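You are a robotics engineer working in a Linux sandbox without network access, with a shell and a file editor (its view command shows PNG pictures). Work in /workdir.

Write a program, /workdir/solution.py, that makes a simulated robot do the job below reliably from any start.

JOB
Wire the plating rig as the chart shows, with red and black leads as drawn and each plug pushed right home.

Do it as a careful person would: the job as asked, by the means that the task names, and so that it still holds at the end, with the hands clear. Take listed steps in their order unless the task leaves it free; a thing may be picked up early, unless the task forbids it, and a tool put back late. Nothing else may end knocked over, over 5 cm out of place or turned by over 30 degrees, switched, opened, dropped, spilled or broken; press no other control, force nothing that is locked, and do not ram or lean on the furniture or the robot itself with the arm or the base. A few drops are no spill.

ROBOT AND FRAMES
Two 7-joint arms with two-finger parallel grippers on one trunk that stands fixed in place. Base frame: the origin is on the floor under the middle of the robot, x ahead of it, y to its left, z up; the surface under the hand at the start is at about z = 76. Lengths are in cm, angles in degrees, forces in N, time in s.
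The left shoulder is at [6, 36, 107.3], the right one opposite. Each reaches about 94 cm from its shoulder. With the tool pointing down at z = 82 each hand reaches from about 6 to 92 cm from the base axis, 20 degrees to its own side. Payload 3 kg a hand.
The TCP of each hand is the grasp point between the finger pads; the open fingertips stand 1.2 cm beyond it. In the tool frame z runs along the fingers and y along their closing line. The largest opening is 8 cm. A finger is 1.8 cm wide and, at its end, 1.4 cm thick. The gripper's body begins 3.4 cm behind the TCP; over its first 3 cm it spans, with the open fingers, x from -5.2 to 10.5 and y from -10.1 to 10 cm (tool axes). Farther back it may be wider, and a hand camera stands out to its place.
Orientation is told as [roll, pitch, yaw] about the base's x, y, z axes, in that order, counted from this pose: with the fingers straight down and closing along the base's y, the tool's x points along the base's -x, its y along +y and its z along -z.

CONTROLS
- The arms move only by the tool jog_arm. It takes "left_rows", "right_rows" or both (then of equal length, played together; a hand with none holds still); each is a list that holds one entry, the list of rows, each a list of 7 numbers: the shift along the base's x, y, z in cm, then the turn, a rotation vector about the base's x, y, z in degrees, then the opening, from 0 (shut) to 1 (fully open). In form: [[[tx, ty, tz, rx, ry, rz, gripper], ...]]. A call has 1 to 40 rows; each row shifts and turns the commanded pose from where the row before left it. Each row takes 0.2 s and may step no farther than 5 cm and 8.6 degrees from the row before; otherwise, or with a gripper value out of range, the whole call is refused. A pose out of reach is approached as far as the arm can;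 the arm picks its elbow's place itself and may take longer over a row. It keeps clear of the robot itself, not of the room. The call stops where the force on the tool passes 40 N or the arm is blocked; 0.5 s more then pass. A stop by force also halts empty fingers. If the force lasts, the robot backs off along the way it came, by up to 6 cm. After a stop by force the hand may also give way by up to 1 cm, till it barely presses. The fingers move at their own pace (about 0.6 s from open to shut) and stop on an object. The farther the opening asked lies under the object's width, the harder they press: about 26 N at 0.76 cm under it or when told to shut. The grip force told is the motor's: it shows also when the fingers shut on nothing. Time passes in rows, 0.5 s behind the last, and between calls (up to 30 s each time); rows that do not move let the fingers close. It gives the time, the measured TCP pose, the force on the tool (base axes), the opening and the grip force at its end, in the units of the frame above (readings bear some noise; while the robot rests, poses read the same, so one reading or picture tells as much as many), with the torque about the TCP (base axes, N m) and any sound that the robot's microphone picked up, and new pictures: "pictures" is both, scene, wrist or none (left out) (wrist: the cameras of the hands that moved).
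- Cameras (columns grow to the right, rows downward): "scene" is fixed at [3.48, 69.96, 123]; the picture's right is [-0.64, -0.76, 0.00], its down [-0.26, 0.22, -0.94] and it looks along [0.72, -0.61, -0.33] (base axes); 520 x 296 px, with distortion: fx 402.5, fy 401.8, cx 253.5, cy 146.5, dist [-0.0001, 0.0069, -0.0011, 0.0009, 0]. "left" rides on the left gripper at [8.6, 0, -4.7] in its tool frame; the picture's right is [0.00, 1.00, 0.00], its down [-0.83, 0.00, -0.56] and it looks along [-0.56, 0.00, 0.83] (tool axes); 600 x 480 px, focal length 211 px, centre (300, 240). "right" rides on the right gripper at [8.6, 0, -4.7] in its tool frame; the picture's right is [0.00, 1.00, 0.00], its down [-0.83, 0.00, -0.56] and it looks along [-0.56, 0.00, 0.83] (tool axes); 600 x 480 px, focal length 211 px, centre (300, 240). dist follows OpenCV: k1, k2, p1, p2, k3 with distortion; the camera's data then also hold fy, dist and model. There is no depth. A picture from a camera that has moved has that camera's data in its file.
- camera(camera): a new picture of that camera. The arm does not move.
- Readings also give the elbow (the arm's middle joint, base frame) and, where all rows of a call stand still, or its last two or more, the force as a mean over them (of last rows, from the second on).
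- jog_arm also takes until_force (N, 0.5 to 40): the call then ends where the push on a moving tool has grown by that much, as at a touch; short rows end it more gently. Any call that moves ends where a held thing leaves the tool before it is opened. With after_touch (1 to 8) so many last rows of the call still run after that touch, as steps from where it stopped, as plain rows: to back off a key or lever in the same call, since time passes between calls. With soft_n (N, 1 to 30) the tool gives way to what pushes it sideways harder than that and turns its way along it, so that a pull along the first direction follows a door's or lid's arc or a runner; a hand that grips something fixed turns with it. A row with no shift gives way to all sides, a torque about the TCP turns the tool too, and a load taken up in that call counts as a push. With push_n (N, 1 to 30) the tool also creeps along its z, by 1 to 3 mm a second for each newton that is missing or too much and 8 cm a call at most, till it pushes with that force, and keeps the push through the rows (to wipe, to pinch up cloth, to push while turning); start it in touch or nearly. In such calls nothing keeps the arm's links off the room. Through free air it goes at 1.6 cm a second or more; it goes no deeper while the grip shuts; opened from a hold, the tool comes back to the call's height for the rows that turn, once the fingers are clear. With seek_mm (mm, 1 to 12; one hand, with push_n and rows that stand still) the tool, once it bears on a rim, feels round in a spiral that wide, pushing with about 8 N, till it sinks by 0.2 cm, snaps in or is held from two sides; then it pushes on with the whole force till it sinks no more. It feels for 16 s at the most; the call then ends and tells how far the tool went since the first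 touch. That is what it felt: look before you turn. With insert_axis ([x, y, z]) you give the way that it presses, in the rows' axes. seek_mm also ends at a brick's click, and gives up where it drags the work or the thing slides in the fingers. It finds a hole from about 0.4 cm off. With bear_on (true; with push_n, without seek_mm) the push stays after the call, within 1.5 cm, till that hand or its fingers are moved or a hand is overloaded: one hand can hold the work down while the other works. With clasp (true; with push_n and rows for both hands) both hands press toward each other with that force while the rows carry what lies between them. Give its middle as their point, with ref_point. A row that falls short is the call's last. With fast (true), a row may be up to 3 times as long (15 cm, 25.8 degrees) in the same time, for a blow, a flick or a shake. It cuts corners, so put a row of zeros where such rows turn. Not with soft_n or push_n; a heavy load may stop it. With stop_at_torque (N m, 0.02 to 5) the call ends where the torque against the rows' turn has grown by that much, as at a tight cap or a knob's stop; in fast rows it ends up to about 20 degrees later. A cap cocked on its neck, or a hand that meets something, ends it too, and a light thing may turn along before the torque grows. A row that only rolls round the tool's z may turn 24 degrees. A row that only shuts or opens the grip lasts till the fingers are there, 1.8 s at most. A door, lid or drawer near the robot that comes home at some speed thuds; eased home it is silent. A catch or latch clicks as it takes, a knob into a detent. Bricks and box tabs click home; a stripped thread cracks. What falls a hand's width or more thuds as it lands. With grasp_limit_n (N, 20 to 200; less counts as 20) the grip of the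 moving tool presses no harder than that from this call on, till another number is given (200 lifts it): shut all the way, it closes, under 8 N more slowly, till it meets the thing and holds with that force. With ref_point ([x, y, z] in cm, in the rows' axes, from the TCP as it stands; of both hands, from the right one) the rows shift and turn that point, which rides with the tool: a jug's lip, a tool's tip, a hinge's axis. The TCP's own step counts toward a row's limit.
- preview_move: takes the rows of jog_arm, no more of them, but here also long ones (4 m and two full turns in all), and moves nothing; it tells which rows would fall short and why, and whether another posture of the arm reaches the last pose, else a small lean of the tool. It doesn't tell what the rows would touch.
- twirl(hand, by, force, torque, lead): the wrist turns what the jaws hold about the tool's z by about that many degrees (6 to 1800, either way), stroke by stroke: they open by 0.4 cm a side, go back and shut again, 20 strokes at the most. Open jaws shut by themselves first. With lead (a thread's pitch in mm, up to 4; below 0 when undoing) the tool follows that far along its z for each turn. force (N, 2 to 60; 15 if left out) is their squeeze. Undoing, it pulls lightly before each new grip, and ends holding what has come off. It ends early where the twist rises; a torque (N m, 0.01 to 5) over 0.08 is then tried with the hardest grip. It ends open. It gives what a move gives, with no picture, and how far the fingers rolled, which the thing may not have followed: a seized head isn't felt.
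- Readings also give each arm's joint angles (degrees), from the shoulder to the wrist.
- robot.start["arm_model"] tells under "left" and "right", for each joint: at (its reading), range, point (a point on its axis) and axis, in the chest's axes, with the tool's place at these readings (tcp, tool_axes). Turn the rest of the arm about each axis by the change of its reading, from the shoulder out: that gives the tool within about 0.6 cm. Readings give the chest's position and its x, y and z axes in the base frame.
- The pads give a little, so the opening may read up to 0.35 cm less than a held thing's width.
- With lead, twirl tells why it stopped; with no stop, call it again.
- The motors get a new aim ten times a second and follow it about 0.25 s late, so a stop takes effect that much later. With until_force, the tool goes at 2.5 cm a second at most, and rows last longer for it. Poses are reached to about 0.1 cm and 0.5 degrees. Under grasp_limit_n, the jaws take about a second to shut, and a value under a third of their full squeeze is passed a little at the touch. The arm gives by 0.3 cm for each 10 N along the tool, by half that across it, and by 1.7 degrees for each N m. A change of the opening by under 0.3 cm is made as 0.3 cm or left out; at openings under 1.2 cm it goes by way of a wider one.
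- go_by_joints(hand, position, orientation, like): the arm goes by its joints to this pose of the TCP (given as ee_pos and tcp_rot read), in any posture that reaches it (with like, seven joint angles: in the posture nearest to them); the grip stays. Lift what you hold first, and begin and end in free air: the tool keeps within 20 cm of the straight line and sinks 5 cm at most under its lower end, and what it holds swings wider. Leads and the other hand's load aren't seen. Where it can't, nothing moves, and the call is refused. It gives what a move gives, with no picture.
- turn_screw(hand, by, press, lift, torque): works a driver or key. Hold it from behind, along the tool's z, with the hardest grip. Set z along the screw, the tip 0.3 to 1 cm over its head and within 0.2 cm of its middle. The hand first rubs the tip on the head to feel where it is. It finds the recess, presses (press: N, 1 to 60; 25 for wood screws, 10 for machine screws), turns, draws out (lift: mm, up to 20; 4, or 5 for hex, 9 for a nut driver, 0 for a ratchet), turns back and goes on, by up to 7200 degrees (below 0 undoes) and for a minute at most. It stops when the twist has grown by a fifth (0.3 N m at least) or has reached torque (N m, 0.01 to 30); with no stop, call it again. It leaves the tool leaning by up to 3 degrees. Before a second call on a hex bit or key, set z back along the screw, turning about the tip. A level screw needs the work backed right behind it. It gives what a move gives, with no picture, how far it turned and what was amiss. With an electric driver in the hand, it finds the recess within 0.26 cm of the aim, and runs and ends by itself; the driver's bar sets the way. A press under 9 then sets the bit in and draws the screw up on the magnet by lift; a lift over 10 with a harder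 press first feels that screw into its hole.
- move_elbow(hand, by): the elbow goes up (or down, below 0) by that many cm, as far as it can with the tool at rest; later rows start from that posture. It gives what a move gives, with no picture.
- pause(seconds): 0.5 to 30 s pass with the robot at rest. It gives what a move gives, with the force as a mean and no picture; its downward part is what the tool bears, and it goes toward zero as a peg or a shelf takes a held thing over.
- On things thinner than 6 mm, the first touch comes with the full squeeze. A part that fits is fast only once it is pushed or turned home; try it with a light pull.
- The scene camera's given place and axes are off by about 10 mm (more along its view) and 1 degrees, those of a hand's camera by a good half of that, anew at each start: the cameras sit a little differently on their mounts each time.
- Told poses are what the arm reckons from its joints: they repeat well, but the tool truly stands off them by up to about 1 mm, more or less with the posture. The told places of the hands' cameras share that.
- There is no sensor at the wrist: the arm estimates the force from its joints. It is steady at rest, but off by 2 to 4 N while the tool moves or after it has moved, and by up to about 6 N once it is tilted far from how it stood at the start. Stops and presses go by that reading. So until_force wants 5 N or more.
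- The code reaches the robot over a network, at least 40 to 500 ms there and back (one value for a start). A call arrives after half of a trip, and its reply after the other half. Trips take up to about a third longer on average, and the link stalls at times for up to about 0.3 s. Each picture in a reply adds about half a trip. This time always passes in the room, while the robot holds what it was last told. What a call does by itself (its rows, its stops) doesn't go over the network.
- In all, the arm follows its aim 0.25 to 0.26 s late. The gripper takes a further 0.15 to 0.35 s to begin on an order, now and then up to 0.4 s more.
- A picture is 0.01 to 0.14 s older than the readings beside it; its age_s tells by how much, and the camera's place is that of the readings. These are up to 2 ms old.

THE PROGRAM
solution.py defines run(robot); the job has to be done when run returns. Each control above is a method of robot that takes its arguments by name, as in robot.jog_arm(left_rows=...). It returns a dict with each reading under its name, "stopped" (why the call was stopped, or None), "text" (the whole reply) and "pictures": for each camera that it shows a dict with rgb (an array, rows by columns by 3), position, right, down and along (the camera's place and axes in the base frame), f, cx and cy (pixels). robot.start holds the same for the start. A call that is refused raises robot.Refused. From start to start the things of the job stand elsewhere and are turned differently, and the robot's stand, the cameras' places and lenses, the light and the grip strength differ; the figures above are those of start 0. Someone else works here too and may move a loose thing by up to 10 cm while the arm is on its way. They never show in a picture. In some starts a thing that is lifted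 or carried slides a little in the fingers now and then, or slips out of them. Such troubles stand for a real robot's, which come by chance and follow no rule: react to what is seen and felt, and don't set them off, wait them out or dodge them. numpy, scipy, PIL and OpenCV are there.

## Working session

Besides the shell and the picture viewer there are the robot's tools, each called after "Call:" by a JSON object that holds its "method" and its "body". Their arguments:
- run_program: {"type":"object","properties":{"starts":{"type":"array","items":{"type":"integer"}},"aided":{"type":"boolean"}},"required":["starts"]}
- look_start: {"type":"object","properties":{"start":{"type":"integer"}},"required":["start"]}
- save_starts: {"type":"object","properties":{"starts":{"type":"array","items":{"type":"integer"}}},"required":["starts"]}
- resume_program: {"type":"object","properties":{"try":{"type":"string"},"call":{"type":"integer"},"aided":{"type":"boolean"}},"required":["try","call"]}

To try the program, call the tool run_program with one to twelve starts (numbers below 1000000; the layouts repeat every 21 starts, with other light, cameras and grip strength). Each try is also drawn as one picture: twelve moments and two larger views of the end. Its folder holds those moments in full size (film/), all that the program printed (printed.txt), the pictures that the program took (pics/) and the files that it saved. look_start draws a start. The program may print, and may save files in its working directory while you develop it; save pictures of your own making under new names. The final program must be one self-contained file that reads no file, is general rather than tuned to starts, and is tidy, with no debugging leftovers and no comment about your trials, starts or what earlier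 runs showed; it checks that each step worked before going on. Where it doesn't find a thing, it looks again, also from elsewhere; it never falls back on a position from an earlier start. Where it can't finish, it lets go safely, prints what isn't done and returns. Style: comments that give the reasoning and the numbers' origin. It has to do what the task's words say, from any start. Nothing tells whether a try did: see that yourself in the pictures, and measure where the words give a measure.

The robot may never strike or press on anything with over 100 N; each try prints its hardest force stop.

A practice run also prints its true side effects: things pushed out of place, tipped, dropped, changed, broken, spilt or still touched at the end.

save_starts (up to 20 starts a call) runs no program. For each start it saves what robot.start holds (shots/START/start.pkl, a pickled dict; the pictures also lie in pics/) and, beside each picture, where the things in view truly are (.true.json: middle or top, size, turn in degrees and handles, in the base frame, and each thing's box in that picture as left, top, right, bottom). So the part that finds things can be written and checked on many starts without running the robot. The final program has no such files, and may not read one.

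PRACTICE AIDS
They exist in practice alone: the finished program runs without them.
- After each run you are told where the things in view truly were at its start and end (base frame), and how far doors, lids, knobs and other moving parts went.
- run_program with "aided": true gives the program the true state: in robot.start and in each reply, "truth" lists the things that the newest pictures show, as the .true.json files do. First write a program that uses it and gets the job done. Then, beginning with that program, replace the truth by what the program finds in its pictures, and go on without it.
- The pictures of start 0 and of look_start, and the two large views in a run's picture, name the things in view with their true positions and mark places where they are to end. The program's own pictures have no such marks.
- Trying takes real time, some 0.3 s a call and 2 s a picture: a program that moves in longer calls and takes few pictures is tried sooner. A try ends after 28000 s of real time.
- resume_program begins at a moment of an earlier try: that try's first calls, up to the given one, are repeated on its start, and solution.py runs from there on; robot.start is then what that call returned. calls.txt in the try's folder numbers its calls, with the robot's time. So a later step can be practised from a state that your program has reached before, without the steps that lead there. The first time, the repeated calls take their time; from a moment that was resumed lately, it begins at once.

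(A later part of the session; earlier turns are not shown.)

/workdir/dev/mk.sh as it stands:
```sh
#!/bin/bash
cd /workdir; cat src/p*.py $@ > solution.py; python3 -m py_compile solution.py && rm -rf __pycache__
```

```bash
cd /workdir && cat src/p2_rig.py src/p3_leads.py src/p4_grips.py
```

```text
# --------------------------------------------------------------------------------------------
# Finding the rig and calibrating the cameras on it

def find_rig(pictures, bench_height):
    """The rig's rough origin and yaw from its yellow, green and blue boxes, or None."""
    boxes = [OBSTACLES[1], OBSTACLES[4], OBSTACLES[5]]
    xs, ys, yaws = np.arange(45.0, 100.0), np.arange(-45.0, 45.0), np.arange(-30.0, 31.0, 2.0)
    origins = np.stack(np.meshgrid(xs, ys, [bench_height], indexing="ij"), -1).reshape(-1, 1, 3)
    scores = np.zeros((len(boxes), len(yaws), len(origins)))
    for picture in pictures:
        red, green, blue = np.moveaxis(cv2.GaussianBlur(picture.rgb, (0, 0), 1.5), -1, 0)
        tints = [np.minimum(red, green) - blue, green - np.maximum(red, blue),
                 np.minimum(blue - green, green - red)]
        for k, (tint, full, (_, right, left, _)) in enumerate(zip(tints, (0.5, 0.2, 0.22), boxes)):
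            paint = np.clip(2 * tint / (picture.rgb.max(-1) + 12) / full - 1, 0, 1)
            along = np.linspace(right + 1, left - 1, 5)
            # The colour must fill the box's front, and must not go on over the bench before it.
            front = [(0, y, z) for y in along for z in (1.3, 2.4, 5.2)]
            around = [(-0.5, y, 0) for y in along] + [(0, right - 1, 1), (0, left + 1, 1)]
            for j, yaw in enumerate(yaws):
                points = origins + np.array(front + around) @ turn_z(yaw).T
                found = pick(paint, picture.project_base(points), outside=0)
                score = found[:, :len(front)].mean(1) - found[:, len(front):].mean(1)
                scores[k, j] = np.maximum(scores[k, j], score)
    total = scores.mean(0)
    j, i = np.unravel_index(total.argmax(), total.shape)
    return (origins[i, 0], yaws[j]) if total[j, i] > 0.45 else None


def find_sockets(picture, search):
    """{socket: pixel} for the empty sockets that a picture shows within `search` cm of their places."""
    cell = 0.1
    half, slack = round(1.3 / cell), round(search / cell)
    steps = np.arange(-half - slack, half + slack + 1) * cell
    grid = np.stack(np.meshgrid([0.0], steps, steps, indexing="ij"), -1)[0]
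    radius = np.linalg.norm(grid[slack:-slack, slack:-slack], axis=-1)
    # The bright metal bush takes up the ring's inner third.
    ring = ((radius < RING_RADIUS) & (radius > 0.3)) + 0.4 * (radius <= 0.3)
    ring = cv2.GaussianBlur(ring.astype(np.float32), (0, 0), 1.2)
    matches = []
    for socket, colour in zip(SOCKETS, SOCKET_COLOURS):
        rgb, visible = picture.sample(socket + grid)
        image = redness(rgb) if colour == "red" else -rgb.mean(-1)
        match = cv2.matchTemplate(image, ring, cv2.TM_CCOEFF_NORMED)
        match[cv2.blur(np.float32(visible), ring.shape)[half:-half, half:-half] < 0.999] = 0
        matches.append(np.maximum(match, 0))
    # The rings must agree on their shift, which keeps any one from taking its neighbour's place.
    agreed = sum(cv2.dilate(match, np.ones((9, 9))) ** 4 + match ** 4 for match in matches)
    apart = np.indices(agreed.shape).T - np.unravel_index(agreed.argmax(), agreed.shape)
    near = np.linalg.norm(apart, axis=-1).T < 1.3 / cell
    found = {}
    for k, match in enumerate(matches):
        best = peak(match, near)
        if best is not None and match[near].max() > 0.78:
            found[k] = picture.project(SOCKETS[k] + [0, *(best - slack) * cell])
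    return found


def adjust(frame, hands, sightings):
    """Fit the rig's place and the cameras' seats to (picture, {socket: pixel}) sightings.

    Returns the median miss in pixels.  The priors are the told uncertainty of the mounts.
    """
    prior = np.tile([0.6] * 3 + [np.radians(0.6)] * 3 + [0.005], len(hands))

    def misses(values):
        frame.place(values[:3], values[3])
        for hand, mount in zip(hands, values[4:].reshape(-1, 7)):
            hand.mount = mount
        pixels = [picture.project(SOCKETS[list(found)]) - list(found.values())
                  for picture, found in sightings if found]
        return np.concatenate([np.concatenate(pixels).ravel(), values[4:] / prior])

    start = np.concatenate([frame.origin, [frame.yaw]] + [hand.mount for hand in hands])
    fit = least_squares(misses, start, loss="soft_l1", x_scale=np.r_[np.ones(4), prior])
    return np.median(np.abs(misses(fit.x)[:-len(prior)]))


class Labels:
    """The lettering above each socket.  Plugs never hide it, so it tells where the rig has slid
    to: the rig stands loose, and at its ends it gives way at about the force that a plug needs."""

    CELL, SLACK = 0.08, 22      # the lettering is looked for within 22 cells of its last place

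    def __init__(self, pictures):
        self.grids, self.looks = [], []
        margin, inner = self.SLACK * self.CELL, (slice(self.SLACK, -self.SLACK),) * 2
        for k, y in enumerate(SOCKETS[:, 1]):
            _, right, left, _ = OBSTACLES[1 + k // 2]
            ys = np.arange(max(y - 2.8, right + 0.4) - margin, min(y + 2.8, left - 0.4) + margin, self.CELL)
            zs = np.arange(5.0 - margin, 6.5 + margin, self.CELL)
            grid = np.stack(np.meshgrid([0.05], ys, zs, indexing="ij"), -1)[0]
            look = 0
            for picture in pictures:
                detail, visible = (image[inner] for image in self.detail(picture, grid))
                # The nearer pictures are the sharper ones.
                weight = visible.all() * 1e4 / np.sum((SOCKETS[k] - picture.eye) ** 2)
                look = look + weight * (detail - detail.mean()) / (detail.std() + 1)
            self.grids.append(grid)
            self.looks.append(np.float32(look))

    @staticmethod
    def detail(picture, grid):
        rgb, visible = picture.sample(grid)
        grey = rgb.mean(-1)
        return cv2.GaussianBlur(grey, (0, 0), 1.5) - cv2.GaussianBlur(grey, (0, 0), 8), np.float32(visible)

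    def follow(self, picture):
        """Move the rig's frame to where a picture shows the rig."""
        frame, places, pixels = picture.frame, [], []
        for grid, look in zip(self.grids, self.looks):
            place = grid.mean((0, 1))
            away, aside, _ = np.abs(place - picture.eye)
            if aside > 1.5 * away:
                continue            # too much aslant to be measured well
            detail, visible = self.detail(picture, grid)
            match = cv2.matchTemplate(detail, look, cv2.TM_CCOEFF_NORMED)
            match[cv2.matchTemplate(visible, np.ones_like(look), cv2.TM_CCORR) < look.size - 0.5] = 0
            best = peak(match)
            if best is not None and match.max() > 0.72:
                places.append(place)
                pixels.append(picture.project(place + [0, *(best - self.SLACK) * self.CELL]))
        origin, yaw = frame.origin, frame.yaw

        def misses(change):
            frame.place(origin + [*change[:2], 0], yaw + change[2])
            # A match is good to half a pixel; 3 mm or 0.3 degrees would be a large slide.
            return np.r_[(picture.project(np.array(places)) - pixels).ravel() / 0.5, change / 0.3]

        if places:
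            misses(least_squares(misses, np.zeros(3), loss="soft_l1", f_scale=2.0).x)

# --------------------------------------------------------------------------------------------
# Seeing loose leads

PLUG_SCORE = 0.82
SEATED_EDGE = -3.08     # where the rear edge of a plug's body is seen when it is right home


class Plug:
    """A plug that lies on the bench: its colour, middle, and the way its pin points."""

    def __init__(self, colour, middle, yaw, score):
        self.colour, self.middle, self.yaw, self.score = colour, middle, wrap(yaw), score
        self.view = None        # the BenchView that shows it

    def at(self, along):
        return self.middle + along * heading(self.yaw)

    def __str__(self):
        return f"{self.colour} plug at ({self.middle[0]:.1f}, {self.middle[1]:.1f})"


def plug_probes(middle, yaws, eye):
    """Named groups of points in and around plugs' outlines as seen from `eye`, for each yaw."""
    axis = heading(yaws)[:, None]
    view = unit(middle - eye)
    side = unit(np.cross(axis, view))
    # Seen at a slant, the body's round end faces reach out along its axis by this much.
    bulge = PLUG_RADIUS * np.abs(axis @ view)[..., None] / np.sqrt(1 - (axis @ view) ** 2)[..., None]

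    def points(alongs, asides, stretch=0.0):
        along, aside = (g.reshape(1, -1, 1) for g in np.meshgrid(alongs, asides))
        return middle + (along + stretch * bulge) * axis + aside * side

    inner, outer = (-0.42, 0.0, 0.42), 0.95
    return {"rear": points((-1.65, -1.2, -0.7), inner), "front": points((0.0, 0.55, 1.05), inner),
            "left": points(np.linspace(-1.6, 1.0, 6), (outer,)),
            "right": points(np.linspace(-1.6, 1.0, 6), (-outer,)),
            "ahead": points((1.6, 2.0), (-0.5, 0.5), 0.65),
            "behind": points((-2.2, -2.6), (-0.62, 0.62), -0.3),
            "cord": points((-2.3, -2.8, -3.4, -4.0), (0.0,)),
            "pin": points((1.9, 2.2, 2.5), (0.0,), 0.3),
            "beyond": points((3.5, 4.0, 4.5), (0.0,))}


class BenchView:
    """A picture laid flat on the bench, as maps of red plastic, black plastic and brass."""

    HEIGHT = 0.4                # between a cord's axis and a plug's

    def __init__(self, picture, bounds, cell):
        self.eye, self.cell = picture.eye, cell
        (x0, x1), (y0, y1) = bounds
        self.corner = np.array([x0, y0])
        grid = np.stack(np.meshgrid(np.arange(x0, x1, cell), np.arange(y0, y1, cell),
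                                    [self.HEIGHT], indexing="ij"), -1)[:, :, 0]
        rgb, visible = picture.sample(grid)
        rig = [(x, y, z) for x in (-0.4, 8.0) for y in (-30, 30) for z in (0.0, 10.2)]
        behind_rig = np.zeros(picture.rgb.shape[:2], np.float32)
        outline = np.clip(picture.project(np.array(rig)), -3e4, 3e4)
        cv2.fillConvexPoly(behind_rig, cv2.convexHull(np.int32(outline)), 1)
        hidden = (pick(behind_rig, picture.project(grid)) > 0) & (grid[..., 0] > -0.6)
        self.visible = np.float32(visible & ~hidden & (grid[..., 0] > BENCH_EDGE))
        # The bare bench is grey, which takes out the camera's colour cast.
        bare = rgb[self.visible > 0]
        cast = np.median(bare / (bare.mean(-1, keepdims=True) + 1), 0) if len(bare) else 1.0
        rgb = self.rgb = cv2.GaussianBlur(np.float32(rgb / cast), (0, 0), 0.08 / cell)
        red = np.clip((redness(rgb) - 0.08) / 0.36, 0, 1)
        # Black is judged against the bench close by, so that broad shadows drop out.
        value = rgb.max(-1)
        disc = cv2.getStructuringElement(cv2.MORPH_ELLIPSE, (int(3.0 / cell) | 1,) * 2)
        bench = cv2.morphologyEx(cv2.GaussianBlur(value * self.visible, (0, 0), 0.2 / cell),
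                                 cv2.MORPH_CLOSE, disc)
        black = np.clip((0.85 - value / (bench + 1)) / 0.38, 0, 1) * (1 - red)
        brass = np.clip((np.minimum(rgb[..., 0], rgb[..., 1]) - rgb[..., 2]) / (value + 12) / 0.2, 0, 1)
        self.maps = {"red": red * self.visible, "black": black * self.visible,
                     "brass": brass * self.visible}

    def cells(self, points):
        """The map's (column, row) at which places in space appear."""
        flat = self.eye + (points - self.eye) * ((self.HEIGHT - self.eye[2])
                                                 / (points[..., 2:] - self.eye[2]))
        return ((flat[..., :2] - self.corner) / self.cell)[..., ::-1]

    def read(self, image, points):
        return pick(image, self.cells(points).reshape(len(points), -1, 2),
                    outside=0).reshape(points.shape[:-1])

    def fit_plug(self, colour, middle, yaws, reach, spacing):
        """The best-fitting plug within `reach` of a place."""
        steps = np.arange(-reach, reach + 1e-6, spacing)
        shifts = np.stack(np.meshgrid(steps, steps, [0.0]), -1).reshape(-1, 3)
        probes = plug_probes(middle, yaws, self.eye)

        def mean(name, image=self.maps[colour]):
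            places = self.cells(probes[name])[None] + shifts[:, None, None, 1::-1] / self.cell
            return pick(image, places.reshape(len(shifts), -1, 2),
                        outside=0).reshape(places.shape[:-1]).mean(-1)

        # A thick body that ends where it should, with a brass pin ahead and a cord behind.  A
        # plug scores 0.9 to 1.6; stains and cords that lie side by side stay under that.
        rear, front = mean("rear"), mean("front")
        score = (0.4 * np.minimum(rear, front) + 0.2 * rear + 0.4 * front + 0.1 * mean("cord")
                 - 0.15 * (mean("left") + mean("right") + mean("beyond")) - 0.5 * mean("ahead")
                 - 0.25 * (mean("behind") + mean("pin")) + 0.5 * mean("pin", self.maps["brass"]))
        i, j = np.unravel_index(score.argmax(), score.shape)
        return Plug(colour, middle + shifts[i], yaws[j], score[i, j])

    def refine(self, plug):
        return self.fit_plug(plug.colour, plug.middle, plug.yaw + np.arange(-12.0, 13.0, 2.0),
                             0.48, 0.06)

    def plugs(self, filled):
        """Every loose plug in view; `filled` are the sockets that hold one already."""
        found = []
        for colour in ("red", "black"):
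            thick = cv2.GaussianBlur(self.maps[colour], (0, 0), 0.5 / self.cell)
            block = round(1.5 / self.cell)
            near = cv2.dilate(thick, np.ones((block, block)))[::block, ::block]
            for index in np.argwhere(near > 0.5):
                place = np.array([*(self.corner + index * block * self.cell), PLUG_RADIUS])
                plug = self.fit_plug(colour, place, np.arange(0.0, 360.0, 10.0), 0.75, 0.25)
                if plug.score > 0.55:
                    found.append(self.refine(plug))
        for socket in filled:
            seated = self.cells(SOCKETS[socket] + [[-1.0, 0, 0], [-3.0, 0, 0]])
            found = [plug for plug in found if self.cell * np.linalg.norm(
                seated - self.cells(plug.middle), axis=1).min() > 1.8]
        for plug in found:
            plug.view = self
        return distinct([plug for plug in found if plug.score > PLUG_SCORE and self.read(
            self.visible, np.array([[plug.at(BODY_REAR), plug.at(1.8)]])).min() > 0.5])

    def clutter(self, place, yaw, alongs, asides):
        """0 to 1: how much of a cord or plug lies on a patch of the bench."""
        along, aside = (g[..., None] for g in np.meshgrid(alongs, asides))
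        points = np.array([*place[:2], 0.3]) + along * heading(yaw) + aside * heading(yaw + 90)
        # Stains on the bench reach about half way to black.
        found = np.maximum(self.read(self.maps["red"], points) * 2 - 0.4,
                           self.read(self.maps["black"], points) * 2.5 - 1.0)
        return np.sort(np.clip(found, 0, 1), axis=None)[-len(alongs):].mean()

    def trace(self, colour, start, yaw, length):
        """Follow a cord in steps of 1 cm, keeping the 500 best guesses.

        Yields, after each step, the guesses' paths, headings and costs.  A step over bare
        bench costs 1, one out of sight 0.6, and sharp bends cost extra.
        """
        turns = np.array([-20.0, -11.0, -5.0, 0.0, 5.0, 11.0, 20.0])
        image = self.maps[colour] + 0.4 * (1 - self.visible)
        paths, yaws, costs = np.array([[start]]), np.array([yaw]), np.zeros(1)
        for _ in range(length):
            yaws = (yaws[:, None] + turns).ravel()
            parents = np.repeat(np.arange(len(paths)), len(turns))
            ends = paths[parents, -1] + heading(yaws)
            seen = self.read(image, np.stack([ends, ends - 0.5 * heading(yaws)], 1)).mean(1)
            costs = (costs[:, None] + 0.4 * (turns / 20) ** 2).ravel() + 1 - seen
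            order = costs.argsort()
            states = np.round(np.c_[ends[order, :2] / 0.25, yaws[order] / 8])
            best = order[np.sort(np.unique(states, axis=0, return_index=True)[1])[:500]]
            paths = np.concatenate([paths[parents[best]], ends[best, None]], 1)
            yaws, costs = yaws[best], costs[best]
            yield paths, yaws, costs

    def cord(self, plug, length):
        """Points 1 cm apart along a loose plug's cord, from the plug's tail on."""
        start = np.array([*plug.at(PLUG_TAIL)[:2], CORD_RADIUS])
        *_, (paths, _, _) = self.trace(plug.colour, start, plug.yaw + 180, length)
        return paths[0]

    def covered(self, plug):
        """How many cm of a plug's cord have a lead of the other colour lying on top."""
        cord = self.cord(plug, 28)
        points = cord[:-1] + np.linspace(0, 0.8, 5)[:, None, None] * np.diff(cord, axis=0)
        own, other = (self.read(self.maps[colour], points) for colour in
                      (("red", "black") if plug.colour == "red" else ("black", "red")))
        return 0.2 * np.sum(other > own + 0.2)

    def slant(self, plug):
        """How far a plug's cord strays across the strip.  Such a lead was dropped on the others."""
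        return np.ptp(np.r_[self.cord(plug, 28)[:, 0], plug.middle[0]])

    def other_end(self, socket, plugs):
        """Which of the loose plugs hangs on the cord that comes out of a socket, or None."""
        tail = SOCKETS[socket] + [PLUG_TAIL - BODY_FRONT, 0, 0]
        start = np.array([*(self.corner + self.cells(tail)[::-1] * self.cell), self.HEIGHT])
        colour = SOCKET_COLOURS[socket]
        best, best_cost = None, 0.85
        steps = self.trace(colour, start, 180.0, round(CORD_LENGTH) + 6)
        for length, (paths, yaws, costs) in enumerate(steps, 1):
            for plug in (plug for plug in plugs if plug.colour == colour):
                miss = np.linalg.norm((paths[:, -1] - plug.at(PLUG_TAIL))[:, :2], axis=1)
                cost = (costs + 2 * miss + np.abs(wrap(yaws - plug.yaw)) / 15).min()
                # The cord's raised end looks up to 4 cm longer or shorter than it is.
                cost = cost / length + 0.05 * max(abs(length - CORD_LENGTH) - 4, 0)
                if cost < best_cost:
                    best, best_cost = plug, cost
        return best


def left_hand(plug):
    """Whether a loose plug is the left-hand one of its lead."""
    return plug.yaw > 10 and plug.view.cord(plug, 20)[-1, 1] < plug.middle[1] + 4


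def distinct(plugs):
    """Keep the best fit of each plug that was found more than once."""
    kept = []
    for plug in sorted(plugs, key=lambda plug: -plug.score):
        def same(other):
            apart = other.at(-0.3) - plug.at(-0.3)
            along = abs(apart @ heading(other.yaw))
            return (along < 3.0 and apart @ apart - along ** 2 < 0.9 ** 2
                    or np.linalg.norm(other.at(2.2) - plug.at(2.2)) < 0.9)
        if not any(same(other) for other in kept):
            kept.append(plug)
    return kept


def gap_at(picture, socket):
    """How far the plug in a socket stands out from home, or None if the socket holds none.

    The measure is the rear edge of the plug's body, seen from above against the bench.
    """
    cell = 0.04
    along, aside = np.arange(-6.0, -1.2, cell), np.arange(-40, 41)[:, None, None] * cell
    view = unit(SOCKETS[socket] + [-3.2, 0, 0] - picture.eye)
    side = unit(np.cross([1.0, 0, 0], view))
    # At a slant the outline ends at the far rim of the body's end face.
    depth = 0.6 * np.sign(view[0]) * unit(view * [0, 1, 1])
    rgb, _ = picture.sample(SOCKETS[socket] + depth + along[:, None] * [1, 0, 0] + aside * side)
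    shade = 2 * redness(rgb) if SOCKET_COLOURS[socket] == "red" else -np.log(rgb.mean(-1) + 8)
    shade = cv2.GaussianBlur(shade, (0, 0), 0.05 / cell)
    # First the body's middle line, from a stretch that it covers however deep its pin is in.
    across = shade[:, (along > -2.9) & (along < -2.0)].mean(1)
    inner, outer, rows = round(0.5 / cell), round(0.85 / cell), np.arange(30, 51)
    contrast = sum(across[rows + k * inner] - across[rows + k * outer] for k in (-1, 1)) / 2
    middle = rows[contrast.argmax()]
    # Then the place where both of its flanks begin.  A plug gives 0.4 to 1.5 in both measures.
    flanks, near = shade[[middle - inner, middle + inner]], round(0.2 / cell)
    steps = (flanks[:, 2 * near:] - flanks[:, :-2 * near]) * (along[near:-near] < -2.6)
    edge = steps.mean(0).argmax()
    if contrast.max() < 0.2 or steps[:, edge].min() < 0.1:
        return None
    return SEATED_EDGE - along[near + edge]


# --------------------------------------------------------------------------------------------
# Where a hand fits, and how it can hold a plug

FLY_Z = 12.5        # fingertips above everything on the rig
CARRY_Z = 8.8       # the hand's body above everything on the rig, and no higher
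PICK_OPENING = 2.6  # 6 mm to spare on each side of a plug
PLUG_LEAN = 22.0    # the least lean at which the hand stays off the instruments at a socket


def fingertip_drop(lean):
    """How far the fingers' lowest corner lies under the TCP."""
    return 1.23 * np.cos(np.radians(lean)) + 0.87 * np.sin(np.radians(abs(lean)))


def hand_shape(opening):
    """Points that fill the hand, in the tool's axes."""
    half = opening / 2
    parts = [(-0.9, 0.9, half + 1.4, -1.0, 1.2), (-1.1, 1.1, half + 2.7, -3.4, -1.0),   # fingers
             (-2.5, 2.5, 10.1, -9.0, -3.4),                                             # body
             (-5.2, -2.5, 2.5, -9.0, -4.3), (2.5, 10.5, 2.5, -9.0, -5.0)]     # bracket, camera
    return np.concatenate([
        np.stack(np.meshgrid(*[np.linspace(a, b, int((b - a) / 1.2) + 2) for a, b in
                               ((x0, x1), (-y, y), (z0, z1))]), -1).reshape(-1, 3)
        for x0, x1, y, z0, z1 in parts])


OPEN_HAND, SHUT_HAND = hand_shape(PICK_OPENING), hand_shape(0.0)


def fits(pose, filled, shape=OPEN_HAND, margin=0.5):
    """Whether the hand at a pose keeps off the rig and the plugs in the `filled` sockets."""
    x, y, z = (shape @ tool_axes(*pose[3:]).T + pose[:3]).T
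    plugs = [(-4.5, SOCKETS[k, 1] - 0.7, SOCKETS[k, 1] + 0.7, SOCKET_Z + 0.7) for k in filled]
    return not any(((x > front - margin) & (y > right - margin) & (y < left + margin)
                    & (z < top + margin)).any() for front, right, left, top in OBSTACLES + plugs)


def at_height(pose, z):
    return np.array([*pose[:2], z, *pose[3:]])


class Grip:
    """A way to hold a plug.

    Only a leaning grip with the pin away from the camera can plug it in.  An upright grip keeps
    the fingertips above the height of a cord, so that it never pinches a neighbouring lead.
    With `skew` the hand comes down turned by that much, and the plug turns as the fingers shut.
    """

    def __init__(self, hand, lean=PLUG_LEAN, backwards=False, skew=0.0):
        self.hand, self.lean, self.backwards, self.skew = hand, lean, backwards, skew
        # For plugging, the pads take the body's rear half and so stay off the instrument's front.
        self.along = -1.1 if lean else -0.3
        # The TCP's height over the plug's axis.
        self.rise = fingertip_drop(lean) + (0.1 if lean else 2 * CORD_RADIUS + 0.06) - PLUG_RADIUS

    def pose(self, middle, yaw):
        """The hand's pose when the held plug is level at that place and yaw."""
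        place = np.array(middle) + self.along * heading(yaw) + [0, 0, self.rise]
        return np.array([*place, wrap(yaw + 180 * self.backwards), self.lean])

    def taking_pose(self, middle, yaw):
        return self.pose([*middle[:2], PLUG_RADIUS], yaw) + [0, 0, 0, self.skew, 0]

    def socket_pose(self, socket, gap):
        """The hand's pose when the plug's body is `gap` short of a socket."""
        return self.pose(SOCKETS[socket] - [BODY_FRONT + gap, 0, 0], 0.0)

    def reaches(self, pose, spare=0.5):
        return min(self.hand.reach_margin(pose),
                   self.hand.reach_margin(at_height(pose, FLY_Z))) > spare

    def serves(self, socket):
        return self.lean > 0 and self.reaches(self.socket_pose(socket, 0.0), 1.0)


def crowding(plug):
    """0 to 1: how much lies where the fingers have to come down and shut beside a plug."""
    asides = np.arange(1.0, PICK_OPENING / 2 + 1.55, 0.15)
    return plug.view.clutter(plug.middle, plug.yaw, np.linspace(-2.4, 0.6, 9), np.r_[-asides, asides])
```

```bash
cd /workdir && dev/mk.sh dev/dbg.py && ls runs | tail -5 && cat dev/sv3.py dev/gp.py dev/callno.py dev/res.py
```

```text
020_start20
021_start0
021_start11
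021_start20
021_start9
# surveys on a common y axis: sv3.py run first last [cols] [cell]
exec(open('/workdir/dev/lib.py').read())
ims=[]
for arg in sys.argv[1].split(','):
  run,a,b=arg.split(':')
  for k,p in enumerate(load(run)):
    if int(a)<=k<=int(b) and p.tcp[2]>95:
        im,v=flat(p,((-24,3),(p.eye[1]-36,p.eye[1]+36)),float(sys.argv[3]) if len(sys.argv)>3 else .19,False)
        ims.append(label(im,'%s #%d'%(run[9:],k)))
grid(ims,int(sys.argv[2]))
exec(open('/workdir/dev/lib.py').read())
P=load(sys.argv[1]); ims=[]; tr=open('/workdir/runs/%s/trace.txt'%sys.argv[1]).read().split('\n')
for k in map(int,sys.argv[2].split(',')):
    p=P[k]; a=np.clip(p.rgb*1.3,0,255).astype(np.uint8)[...,::-1].copy()
    ims.append(label(a,'#%d %s'%(k,tr[p.log['call']+1])))
grid(ims,3)
import sys
n=0
for l in open('/workdir/runs/%s/trace.txt'%sys.argv[1]):
    if not l.startswith('##'): n+=1
    elif sys.argv[2] in l: print(n,l.strip()[:100])


def resumed(robot, run, start):
    import pickle
    st=pickle.load(open('/workdir/shots/%d/start.pkl'%(start%21),'rb'))
    for k in st: robot.start.setdefault(k,st[k])
    r=robot.pause(seconds=.5); robot.start.update({k:v for k,v in r.items() if k!='pictures'})
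    job=Job(robot); L=pickle.load(open('/workdir/runs/%s/log.pkl'%run,'rb'))
    job.frame.place(L[-1]['origin'],L[-1]['yaw'])
    for h in job.hands: h.mount=[l for l in L if l['side']==h.side][-1]['mount']
    return job
```

Call:
{"method": "run_program", "body": {"starts": [0,6,11,14,20,8], "aided": true}}

```text
start 0: the program ran to its end; ended at 938 s after 431 calls; force stops 1, the hardest at 40 N; side effects: none; picture: runs/022_start0/film.png
truly, at the start (base frame, cm): red lead middle [62.9, -3.1, 76.3]; red plug middle [63.1, 17.1, 76.6], turned 179.0 degrees; red plug middle [62.8, -23.3, 76.6], turned 0.0 degrees; black lead middle [67.1, 8.1, 76.3]; black plug middle [68.5, 28.3, 76.6], turned 168.0 degrees; black plug middle [65.8, -12.1, 76.6], turned 4.0 degrees; red lead middle [67.9, -2.6, 76.3]; red plug middle [68.8, 17.5, 76.6], turned 177.0 degrees; red plug middle [67.3, -22.8, 76.6], turned -2.0 degrees; black lead middle [72.6, 6.7, 76.3]; black plug middle [72.9, 26.9, 76.6], turned -2.0 degrees; black plug middle [72.3, -13.4, 76.6], turned 178.0 degrees; red lead middle [71.9, -0.9, 76.6]; red plug middle [76.6, 18.7, 76.6], turned 165.0 degrees; red plug middle [70.5, -20.9, 76.6], turned 3.0 degrees
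truly, at the end (base frame, cm): red lead middle [67.4, 21.4, 78.0]; red plug middle [78.4, 25.2, 79.8], turned -89.0 degrees; red plug middle [78.3, 18.3, 79.8], turned -92.0 degrees; black lead middle [68.0, 4.9, 77.8]; black plug middle [78.2, 13.7, 79.8], turned -90.0 degrees; black plug middle [78.0, -3.7, 79.8], turned -99.0 degrees; red lead middle [67.9, -7.3, 78.1]; red plug middle [78.1, 1.9, 79.8], turned 86.0 degrees; red plug middle [77.9, -16.5, 79.8], turned 91.0 degrees; black lead middle [67.3, -14.7, 77.9]; black plug middle [78.0, -8.3, 79.8], turned -90.0 degrees; black plug middle [77.8, -21.1, 79.8], turned -93.0 degrees; red lead middle [69.1, 17.9, 78.1]; red plug middle [78.4, 29.8, 79.8], turned -90.0 degrees; red plug middle [78.2, 6.5, 79.8], turned -91.0 degrees
truly, parts that move: caliper jaw slides from 0 (shut) to 130 (open) mm: -0 at the start, -0 to -0 on the way, -0 at the end
done: all five leads are plugged in as the chart shows
troubles 0 rakes 4 relays 1 snaps 10 thuds 0 repush 1

start 6: the program ran to its end; ended at 884 s after 485 calls; force stops 0; side effects: none; picture: runs/022_start6/film.png
truly, at the start (base frame, cm): red lead middle [63.1, -7.7, 76.3]; red plug middle [63.1, 12.5, 76.6], turned 180.0 degrees; red plug middle [63.2, -27.9, 76.6], turned 1.0 degrees; black lead middle [64.9, 3.8, 76.3]; black plug middle [64.1, 24.0, 76.6], turned 175.0 degrees; black plug middle [65.7, -16.4, 76.6], turned 11.0 degrees; red lead middle [68.2, -7.0, 76.3]; red plug middle [69.2, 13.2, 76.6], turned 177.0 degrees; red plug middle [67.3, -27.2, 76.6], turned -2.0 degrees; black lead middle [71.6, 3.1, 76.3]; black plug middle [71.0, 23.3, 76.6], turned 2.0 degrees; black plug middle [72.1, -17.1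, 76.6], turned -179.0 degrees; red lead middle [73.5, -5.0, 76.3]; red plug middle [74.4, 15.2, 76.6], turned 177.0 degrees; red plug middle [72.7, -25.2, 76.6], turned -2.0 degrees; wiring chart middle [94.0, 24.3, 89.6], turned -91.0 degrees
truly, at the end (base frame, cm): red lead middle [66.9, 16.1, 78.0]; red plug middle [77.8, 20.2, 79.8], turned -90.0 degrees; red plug middle [77.8, 13.3, 79.8], turned -90.0 degrees; black lead middle [67.6, 0.0, 78.1]; black plug middle [77.8, 8.7, 79.8], turned 95.0 degrees; black plug middle [77.8, -8.7, 79.8], turned -89.0 degrees; red lead middle [68.6, 13.0, 78.2]; red plug middle [77.8, 24.8, 79.8], turned -77.0 degrees; red plug middle [77.8, 1.5, 79.8], turned 90.0 degrees; black lead middle [67.1, -19.8, 77.9]; black plug middle [77.8, -13.3, 79.8], turned -89.0 degrees; black plug middle [77.8, -26.1, 79.8], turned 96.0 degrees; red lead middle [67.9, -12.4, 77.6]; red plug middle [77.8, -3.1, 79.8], turned -89.0 degrees; red plug middle [77.8, -21.5, 79.8], turned -93.0 degrees
truly, parts that move: caliper jaw slides from 0 (shut) to 130 (open) mm: -0 at the start, -0 to -0 on the way, -0 at the end
not done: no plug is right home in AMMETER OUT, RHEOSTAT OUT, RHEOSTAT IN, TANK ANODE, TANK CATHODE
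troubles 14 rakes 3 relays 2 snaps 10 thuds 0 repush 0

start 11: the program ran to its end; ended at 898 s after 500 calls; force stops 0; side effects: none; picture: runs/022_start11/film.png
truly, at the start (base frame, cm): red lead middle [61.9, -9.2, 76.3]; red plug middle [61.4, 11.0, 76.6], turned -179.0 degrees; red plug middle [62.6, -29.4, 76.6], turned 2.0 degrees; black lead middle [75.3, 3.0, 76.3]; black plug middle [74.7, 23.1, 76.6], turned 179.0 degrees; black plug middle [75.8, -17.2, 76.6], turned 7.0 degrees; red lead middle [65.0, 0.3, 76.3]; red plug middle [63.0, 20.3, 76.6], turned -175.0 degrees; red plug middle [67.3, -19.8, 76.6], turned 7.0 degrees; black lead middle [70.7, 4.5, 76.3]; black plug middle [70.3, 24.7, 76.6], turned 173.0 degrees; black plug middle [71.1, -15.7, 76.6], turned 10.0 degrees; red lead middle [72.8, -7.1, 76.4]; red plug middle [65.2, 11.0, 76.6], turned -141.0 degrees; red plug middle [74.2, -27.0, 76.6], turned -1.0 degrees
truly, at the end (base frame, cm): red lead middle [69.4, -12.1, 77.9]; red plug middle [79.6, -3.0, 79.8], turned -81.0 degrees; red plug middle [79.2, -21.4, 79.8], turned 91.0 degrees; black lead middle [68.7, -19.6, 77.9]; black plug middle [79.4, -13.2, 79.8], turned -89.0 degrees; black plug middle [79.2, -26.1, 79.8], turned 103.0 degrees; red lead middle [69.0, 16.6, 77.9]; red plug middle [79.9, 13.3, 79.8], turned -101.0 degrees; black lead middle [69.3, -0.1, 78.0]; black plug middle [79.8, 8.7, 79.8], turned -90.0 degrees; black plug middle [79.5, -8.7, 79.8], turned -91.0 degrees; red lead middle [70.8, 13.2, 78.2]; red plug middle [79.7, 1.6, 79.8], turned 89.0 degrees
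truly, parts that move: caliper jaw slides from 0 (shut) to 130 (open) mm: -0 at the start, -0 to -0 on the way, -0 at the end; right wing nut turns from 0 (shut) to 1440 (open) degrees: -0 at the start, -0 to -0 on the way, -0 at the end
done: all five leads are plugged in as the chart shows
troubles 2 rakes 2 relays 2 snaps 10 thuds 0 repush 3

start 14: the program ran to its end; ended at 802 s after 425 calls; force stops 0; side effects: none; picture: runs/022_start14/film.png
truly, at the start (base frame, cm): red lead middle [65.3, 1.4, 76.5]; red plug middle [76.6, 16.6, 76.8], turned 130.0 degrees; red plug middle [62.6, -17.9, 76.6], turned -2.0 degrees; black lead middle [64.4, 16.9, 76.3]; black plug middle [62.6, 37.0, 76.6], turned -177.0 degrees; black plug middle [63.9, -3.1, 76.6], turned -12.0 degrees; red lead middle [67.2, -0.5, 76.3]; red plug middle [68.5, 19.7, 76.6], turned 175.0 degrees; red plug middle [65.8, -20.6, 76.6], turned -3.0 degrees; black lead middle [73.5, 11.8, 76.3]; black plug middle [76.2, 31.7, 76.6], turned 178.0 degrees; black plug middle [72.8, -8.1, 76.6], turned 149.0 degrees; red lead middle [74.5, 4.0, 76.3]; red plug middle [74.3, 24.2, 76.7], turned -165.0 degrees; red plug middle [74.6, -16.2, 76.6], turned 1.0 degrees; plating rig middle [82.8, 8.0, 81.1], turned -90.0 degrees
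truly, at the end (base frame, cm): red lead middle [68.7, 22.8, 78.2]; red plug middle [77.8, 34.7, 79.8], turned -87.0 degrees; red plug middle [78.1, 11.4, 79.8], turned -92.0 degrees; black lead middle [67.9, 9.6, 77.9]; black plug middle [78.0, 18.6, 79.8], turned -87.0 degrees; black plug middle [78.2, 1.2, 79.8], turned 99.0 degrees; red lead middle [67.0, 26.6, 78.2]; red plug middle [77.9, 30.1, 79.8], turned -89.0 degrees; red plug middle [77.9, 23.2, 79.8], turned -89.0 degrees; black lead middle [67.7, -9.9, 78.0]; black plug middle [78.3, -3.4, 79.8], turned -89.0 degrees; black plug middle [78.4, -16.2, 79.8], turned -90.0 degrees; red lead middle [68.2, -2.6, 78.1]; red plug middle [78.2, 6.8, 79.8], turned 88.0 degrees; red plug middle [78.4, -11.6, 79.8], turned 92.0 degrees
truly, parts that move: caliper jaw slides from 0 (shut) to 130 (open) mm: -0 at the start, -0 to -0 on the way, -0 at the end
done: all five leads are plugged in as the chart shows
troubles 0 rakes 3 relays 2 snaps 10 thuds 0 repush 0

start 20: the program ran to its end; ended at 837 s after 448 calls; force stops 0; side effects: none; picture: runs/022_start20/film.png
truly, at the start (base frame, cm): red lead middle [62.3, -12.0, 76.3]; red plug middle [62.9, 8.2, 76.6], turned 178.0 degrees; red plug middle [61.9, -32.2, 76.6], turned -1.0 degrees; black lead middle [65.7, -5.2, 76.3]; black plug middle [66.0, 15.0, 76.6], turned 175.0 degrees; black plug middle [65.4, -25.4, 76.6], turned 3.0 degrees; red lead middle [75.1, -0.7, 76.4]; red plug middle [75.1, 19.5, 76.6], turned -180.0 degrees; red plug middle [76.7, -20.8, 76.6], turned 7.0 degrees; black lead middle [71.7, -4.0, 76.3]; black plug middle [71.7, 16.2, 76.6], turned 176.0 degrees; black plug middle [71.7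, -24.2, 76.6], turned 4.0 degrees; red lead middle [75.4, -9.8, 76.3]; red plug middle [76.3, 10.0, 76.6], turned -171.0 degrees; red plug middle [74.8, -29.6, 76.6], turned 12.0 degrees; plating rig middle [82.8, -7.0, 81.1], turned -90.0 degrees
truly, at the end (base frame, cm): red lead middle [66.9, 11.0, 78.0]; red plug middle [77.8, 15.2, 79.8], turned -89.0 degrees; red plug middle [77.8, 8.3, 79.8], turned -91.0 degrees; black lead middle [67.6, -5.3, 77.9]; black plug middle [77.8, 3.7, 79.8], turned -89.0 degrees; black plug middle [77.8, -13.7, 79.8], turned -93.0 degrees; red lead middle [68.7, 8.0, 78.0]; red plug middle [77.8, -3.5, 79.8], turned 90.0 degrees; black lead middle [67.3, -24.4, 78.0]; black plug middle [77.8, -18.3, 79.8], turned 90.0 degrees; black plug middle [77.8, -31.1, 79.8], turned 90.0 degrees; red lead middle [67.7, -17.2, 78.1]; red plug middle [77.8, -8.1, 79.8], turned -91.0 degrees; red plug middle [77.8, -26.5, 79.8], turned -89.0 degrees
truly, parts that move: caliper jaw slides from 0 (shut) to 130 (open) mm: -0 at the start, -0 to -0 on the way, -0 at the end; left wing nut turns from 0 (shut) to 1440 (open) degrees: -0 at the start, -0 to -0 on the way, -0 at the end; right wing nut turns from 0 (shut) to 1440 (open) degrees: -0 at the start, -0 to -0 on the way, -0 at the end
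done: all five leads are plugged in as the chart shows
troubles 0 rakes 3 relays 3 snaps 10 thuds 0 repush 0

start 8: the program ran to its end; ended at 1018 s after 595 calls; force stops 1, the hardest at 40 N; side effects: none; picture: runs/022_start8/film.png
truly, at the start (base frame, cm): red lead middle [57.6, 2.1, 76.3]; red plug middle [57.7, 22.3, 76.6], turned 179.0 degrees; red plug middle [57.7, -18.1, 76.6], turned 0.0 degrees; black lead middle [60.9, 10.4, 76.3]; black plug middle [61.8, 30.6, 76.6], turned 173.0 degrees; black plug middle [60.1, -9.8, 76.6], turned 2.0 degrees; red lead middle [64.3, -2.3, 76.3]; red plug middle [64.3, 17.9, 76.6], turned 180.0 degrees; red plug middle [64.5, -22.5, 76.6], turned 1.0 degrees; black lead middle [65.8, 6.3, 76.3]; black plug middle [65.6, 26.5, 76.6], turned 177.0 degrees; black plug middle [66.0, -13.9, 76.6], turned 4.0 degrees; red lead middle [69.6, -5.0, 76.3]; red plug middle [70.5, 15.2, 76.6], turned 177.0 degrees; red plug middle [68.7, -25.2, 76.6], turned -2.0 degrees; wiring chart middle [88.8, 28.9, 89.6], turned -90.0 degrees
truly, at the end (base frame, cm): red lead middle [69.9, 57.7, 76.3]; red plug middle [70.3, 37.5, 76.7], turned -180.0 degrees; black lead middle [57.7, 9.6, 76.4]; black plug middle [62.2, 28.5, 76.7], turned 158.0 degrees; black plug middle [63.6, -8.0, 76.7], turned 15.0 degrees; red lead middle [66.5, 62.2, 76.3]; red plug middle [66.6, 42.0, 76.7], turned 43.0 degrees; black lead middle [63.5, -14.7, 77.9]; black plug middle [74.0, -8.2, 79.8], turned 91.0 degrees; black plug middle [74.2, -21.0, 79.8], turned 92.0 degrees; red lead middle [63.9, -7.5, 77.8]; red plug middle [73.8, 2.0, 79.8], turned -86.0 degrees; red plug middle [74.2, -16.4, 79.8],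 turned 94.0 degrees
truly, parts that move: caliper jaw slides from 0 (shut) to 130 (open) mm: -0 at the start, -0 to -0 on the way, -0 at the end; right wing nut turns from 0 (shut) to 1440 (open) degrees: -0 at the start, -0 to -0 on the way, -0 at the end
not done: no plug is right home in SWITCH BOX OUT, SWITCH BOX IN, POWER SUPPLY PLUS, POWER SUPPLY MINUS, AMMETER IN, RHEOSTAT OUT
troubles 49 rakes 3 relays 1 snaps 4 thuds 0 repush 3
```

```bash
cd /workdir && grep '^##' runs/022_start6/trace.txt | cut -c1-170 | tail -62; echo; grep '^##' runs/022_start11/trace.txt | grep -v 'heads:\|ends:' | cut -c1-150
```

```text
## gap 6 -0.04
## taking the black plug at (-13.9, 24.6) 84 right 0.0 to 3
## touch at 1.42
## seek to 0.59
## pushed to 0.44 29.99984079264295 False
## pushed to -0.04 22.19980181107972 False
## pushed to -0.65 16.69996100550721 True
## gap 3 0.04
## heads: 
## ends: r(-7.9,38.6) -88 s1.54 c0.00 o0.0, r(-3.6,34.5) -90 s1.48 c0.31 o0.0, r(-3.9,74.9) 82 s1.50 c0.71 o0.0, r(-7.1,79.1) 90 s1.43 c0.12 o0.0
## taking the red plug at (-7.9, 38.6) -88 left 0.0 to 4
## touch at 1.54
## seek to 0.53
## pushed to 0.05 15.001033501853566 True
## trouble: the left hand fell short of its goal
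## taking the red plug at (-8.8, 35.5) 76 left -15.0 to 0
## touch at 0.87
## pushed to 0.23 19.89613888992473 True
## gap 0 -0.0
## heads: 
## ends: r(-3.6,34.4) -90 s1.52 c0.20 o0.0, r(-3.9,74.9) 82 s1.49 c0.00 o0.0
## taking the red plug at (-3.6, 34.4) -90 left 0.0 to 2
## touch at 1.41
## seek to 0.46
## pushed to -0.04 12.40459941994273 True
## gap 2 -0.0
## taking the red plug at (-6.7, 46.9) 62 left 0.0 to 1
## touch at 1.5
## seek to 0.61
## pushed to 0.07 17.800729333377248 True
## gap 1 -0.0
## gap 0 -0.0
## gap 1 0.04
## gap 2 -0.0
## gap 3 0.04
## gap 4 -0.0
## trouble: the left hand fell short of its goal
## trouble: the left hand fell short of its goal
## trouble: the left hand fell short of its goal
## gap 8 -0.0
## gap 9 -0.04
## gap 0 -0.0
## gap 1 -0.0
## gap 2 -0.0
## gap 3 0.04
## gap 4 -0.0
## trouble: the left hand fell short of its goal
## trouble: the left hand fell short of its goal
## trouble: the left hand fell short of its goal
## gap 8 -0.0
## gap 9 -0.0
## gap 0 0.04
## gap 1 -0.0
## gap 2 -0.0
## gap 3 0.08
## gap 4 -0.0
## trouble: the left hand fell short of its goal
## trouble: the left hand fell short of its goal
## trouble: the left hand fell short of its goal
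## trouble: the left hand fell short of its goal
## trouble: the left hand fell short of its goal
## not done: no plug is right home in AMMETER OUT, RHEOSTAT OUT, RHEOSTAT IN, TANK ANODE, TANK CATHODE

## rig at [79.04 -1.91 76.07], yaw -0.06; 64 sightings, 0.15 px [np.float64(0.02), np.float64(-0.03)]
## laying the red plug at (-16.0, 22.2) in the lane at (-3.6, 75.5) True 0.0 [ -3.6  75.2   1.7 -90.    0. ]
## tail [-5.4  1.2  0. ] -100
## straightening
## laying the red plug at (-17.6, 13.1) in the lane at (-7.4, 79.0) True 0.0 [ -7.4  78.7   1.7 -90.    0. ]
## tail [-1.5  0.6  0. ] -94
## straightening
## laying the red plug at (-11.6, 14.2) in the lane at (-11.2, 82.5) True 0.0 [-11.2  82.2   1.7 -90.    0. ]
## tail [1.  0.9 0. ] -92
## raking the black plug at (-8.8, 26.8)
## laying the black plug at (-13.2, 26.4) in the lane at (-15.0, 86.0) True 0.0 [-15.   85.7   1.7 -90.    0. ]
## tail [-0.4  1.   0. ] -92
## raking the black plug at (-3.3, -15.1)
## taking the black plug at (-12.7, -14.9) -102 right 15.0 to 9
## touch at 1.07
## seek to 0.43
## pushed to -0.24 16.602224217446555 True
## gap 9 -0.08
## taking the black plug at (-9.9, 7.3) 74 right -15.0 to 7
## touch at 0.97
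## pushed to 0.4 22.799625489813337 False
## pushed to -0.21 17.099787418870196 True
## gap 7 -0.0
## handing over the red plug at (-7.3, 38.1) -90 left 0.0 [-11.5  -4.5   1.6 -75.   22. ]
## taking the red plug at (-11.2, -5.4) -74 right 0.0 to 8
## touch at 0.92
## pushed to 0.41 23.00043457275428 False
## pushed to 0.15 24.30297577600141 False
## pushed to -0.33 21.70018424273024 False
## pushed to -0.8 18.401213099198813 False
## gap 8 0.36
## pushing again 8
## pushed to -0.14 6.599641418723473 True
## gap 8 -0.0
## taking the red plug at (-11.3, 12.4) 74 right 0.0 to 5
## touch at 1.55
## seek to 0.54
## pushed to 0.01 14.75112834766244 True
## gap 5 -0.0
## taking the black plug at (-15.0, 46.2) -94 left 0.0 to 6
## trouble: the left hand fell short of its goal
## trouble: the left hand fell short of its goal
## handing over the black plug at (-12.3, -2.3) -104 left 0.0 [-11.3   5.5   1.7 -75.    0. ]
## taking the black plug at (-11.1, 5.2) -80 left 0.0 to 6
## touch at 1.23
## seek to 0.56
## pushed to -0.0 17.91217283116473 True
## gap 6 0.04
## taking the black plug at (-12.8, 24.7) 70 right 0.0 to 3
## touch at 1.19
## seek to 0.44
## pushed to -0.11 15.57301281717295 True
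## gap 3 -0.08
## taking the red plug at (-9.9, 42.7) -92 left 0.0 to 4
## touch at 0.93
## pushed to -0.09 7.660200878890604 True
## gap 4 -0.0
## taking the red plug at (-10.0, 35.0) 74 left 0.0 to 0
## touch at 1.6
## seek to 0.52
## pushed to -0.04 13.833977008007501 True
## gap 0 -0.04
## taking the red plug at (-3.6, 34.6) -92 left 0.0 to 2
## touch at 0.91
## pushed to 0.23 16.736925599220687 False
## pushed to 0.01 19.844795148120504 False
## pushed to -0.49 17.19603957543322 False
## pushed to -0.77 21.597172280155 False
## gap 2 -0.44
## taking the red plug at (-7.4, 46.6) 64 left 0.0 to 1
## touch at 1.62
## seek to 0.48
## pushed to -0.03 14.313291489904977 True
## gap 1 -0.0
## gap 0 -0.04
## gap 1 0.04
## gap 2 0.64
## pushing again 2
## pushed to -0.0 13.000371100223681 True
## gap 2 0.04
## gap 3 0.28
## pushing again 3
## pushed to 0.25 22.296031926528148 False
## pushed to -0.04 22.095195417099067 False
## pushed to -0.38 24.800620431256306 False
## pushed to -0.92 19.507373113981313 False
## gap 3 0.04
## gap 4 -0.0
## gap 5 0.04
## gap 6 0.04
## gap 7 -0.04
## gap 8 -0.0
## gap 9 -0.08
## done: all five leads are plugged in as the chart shows
```

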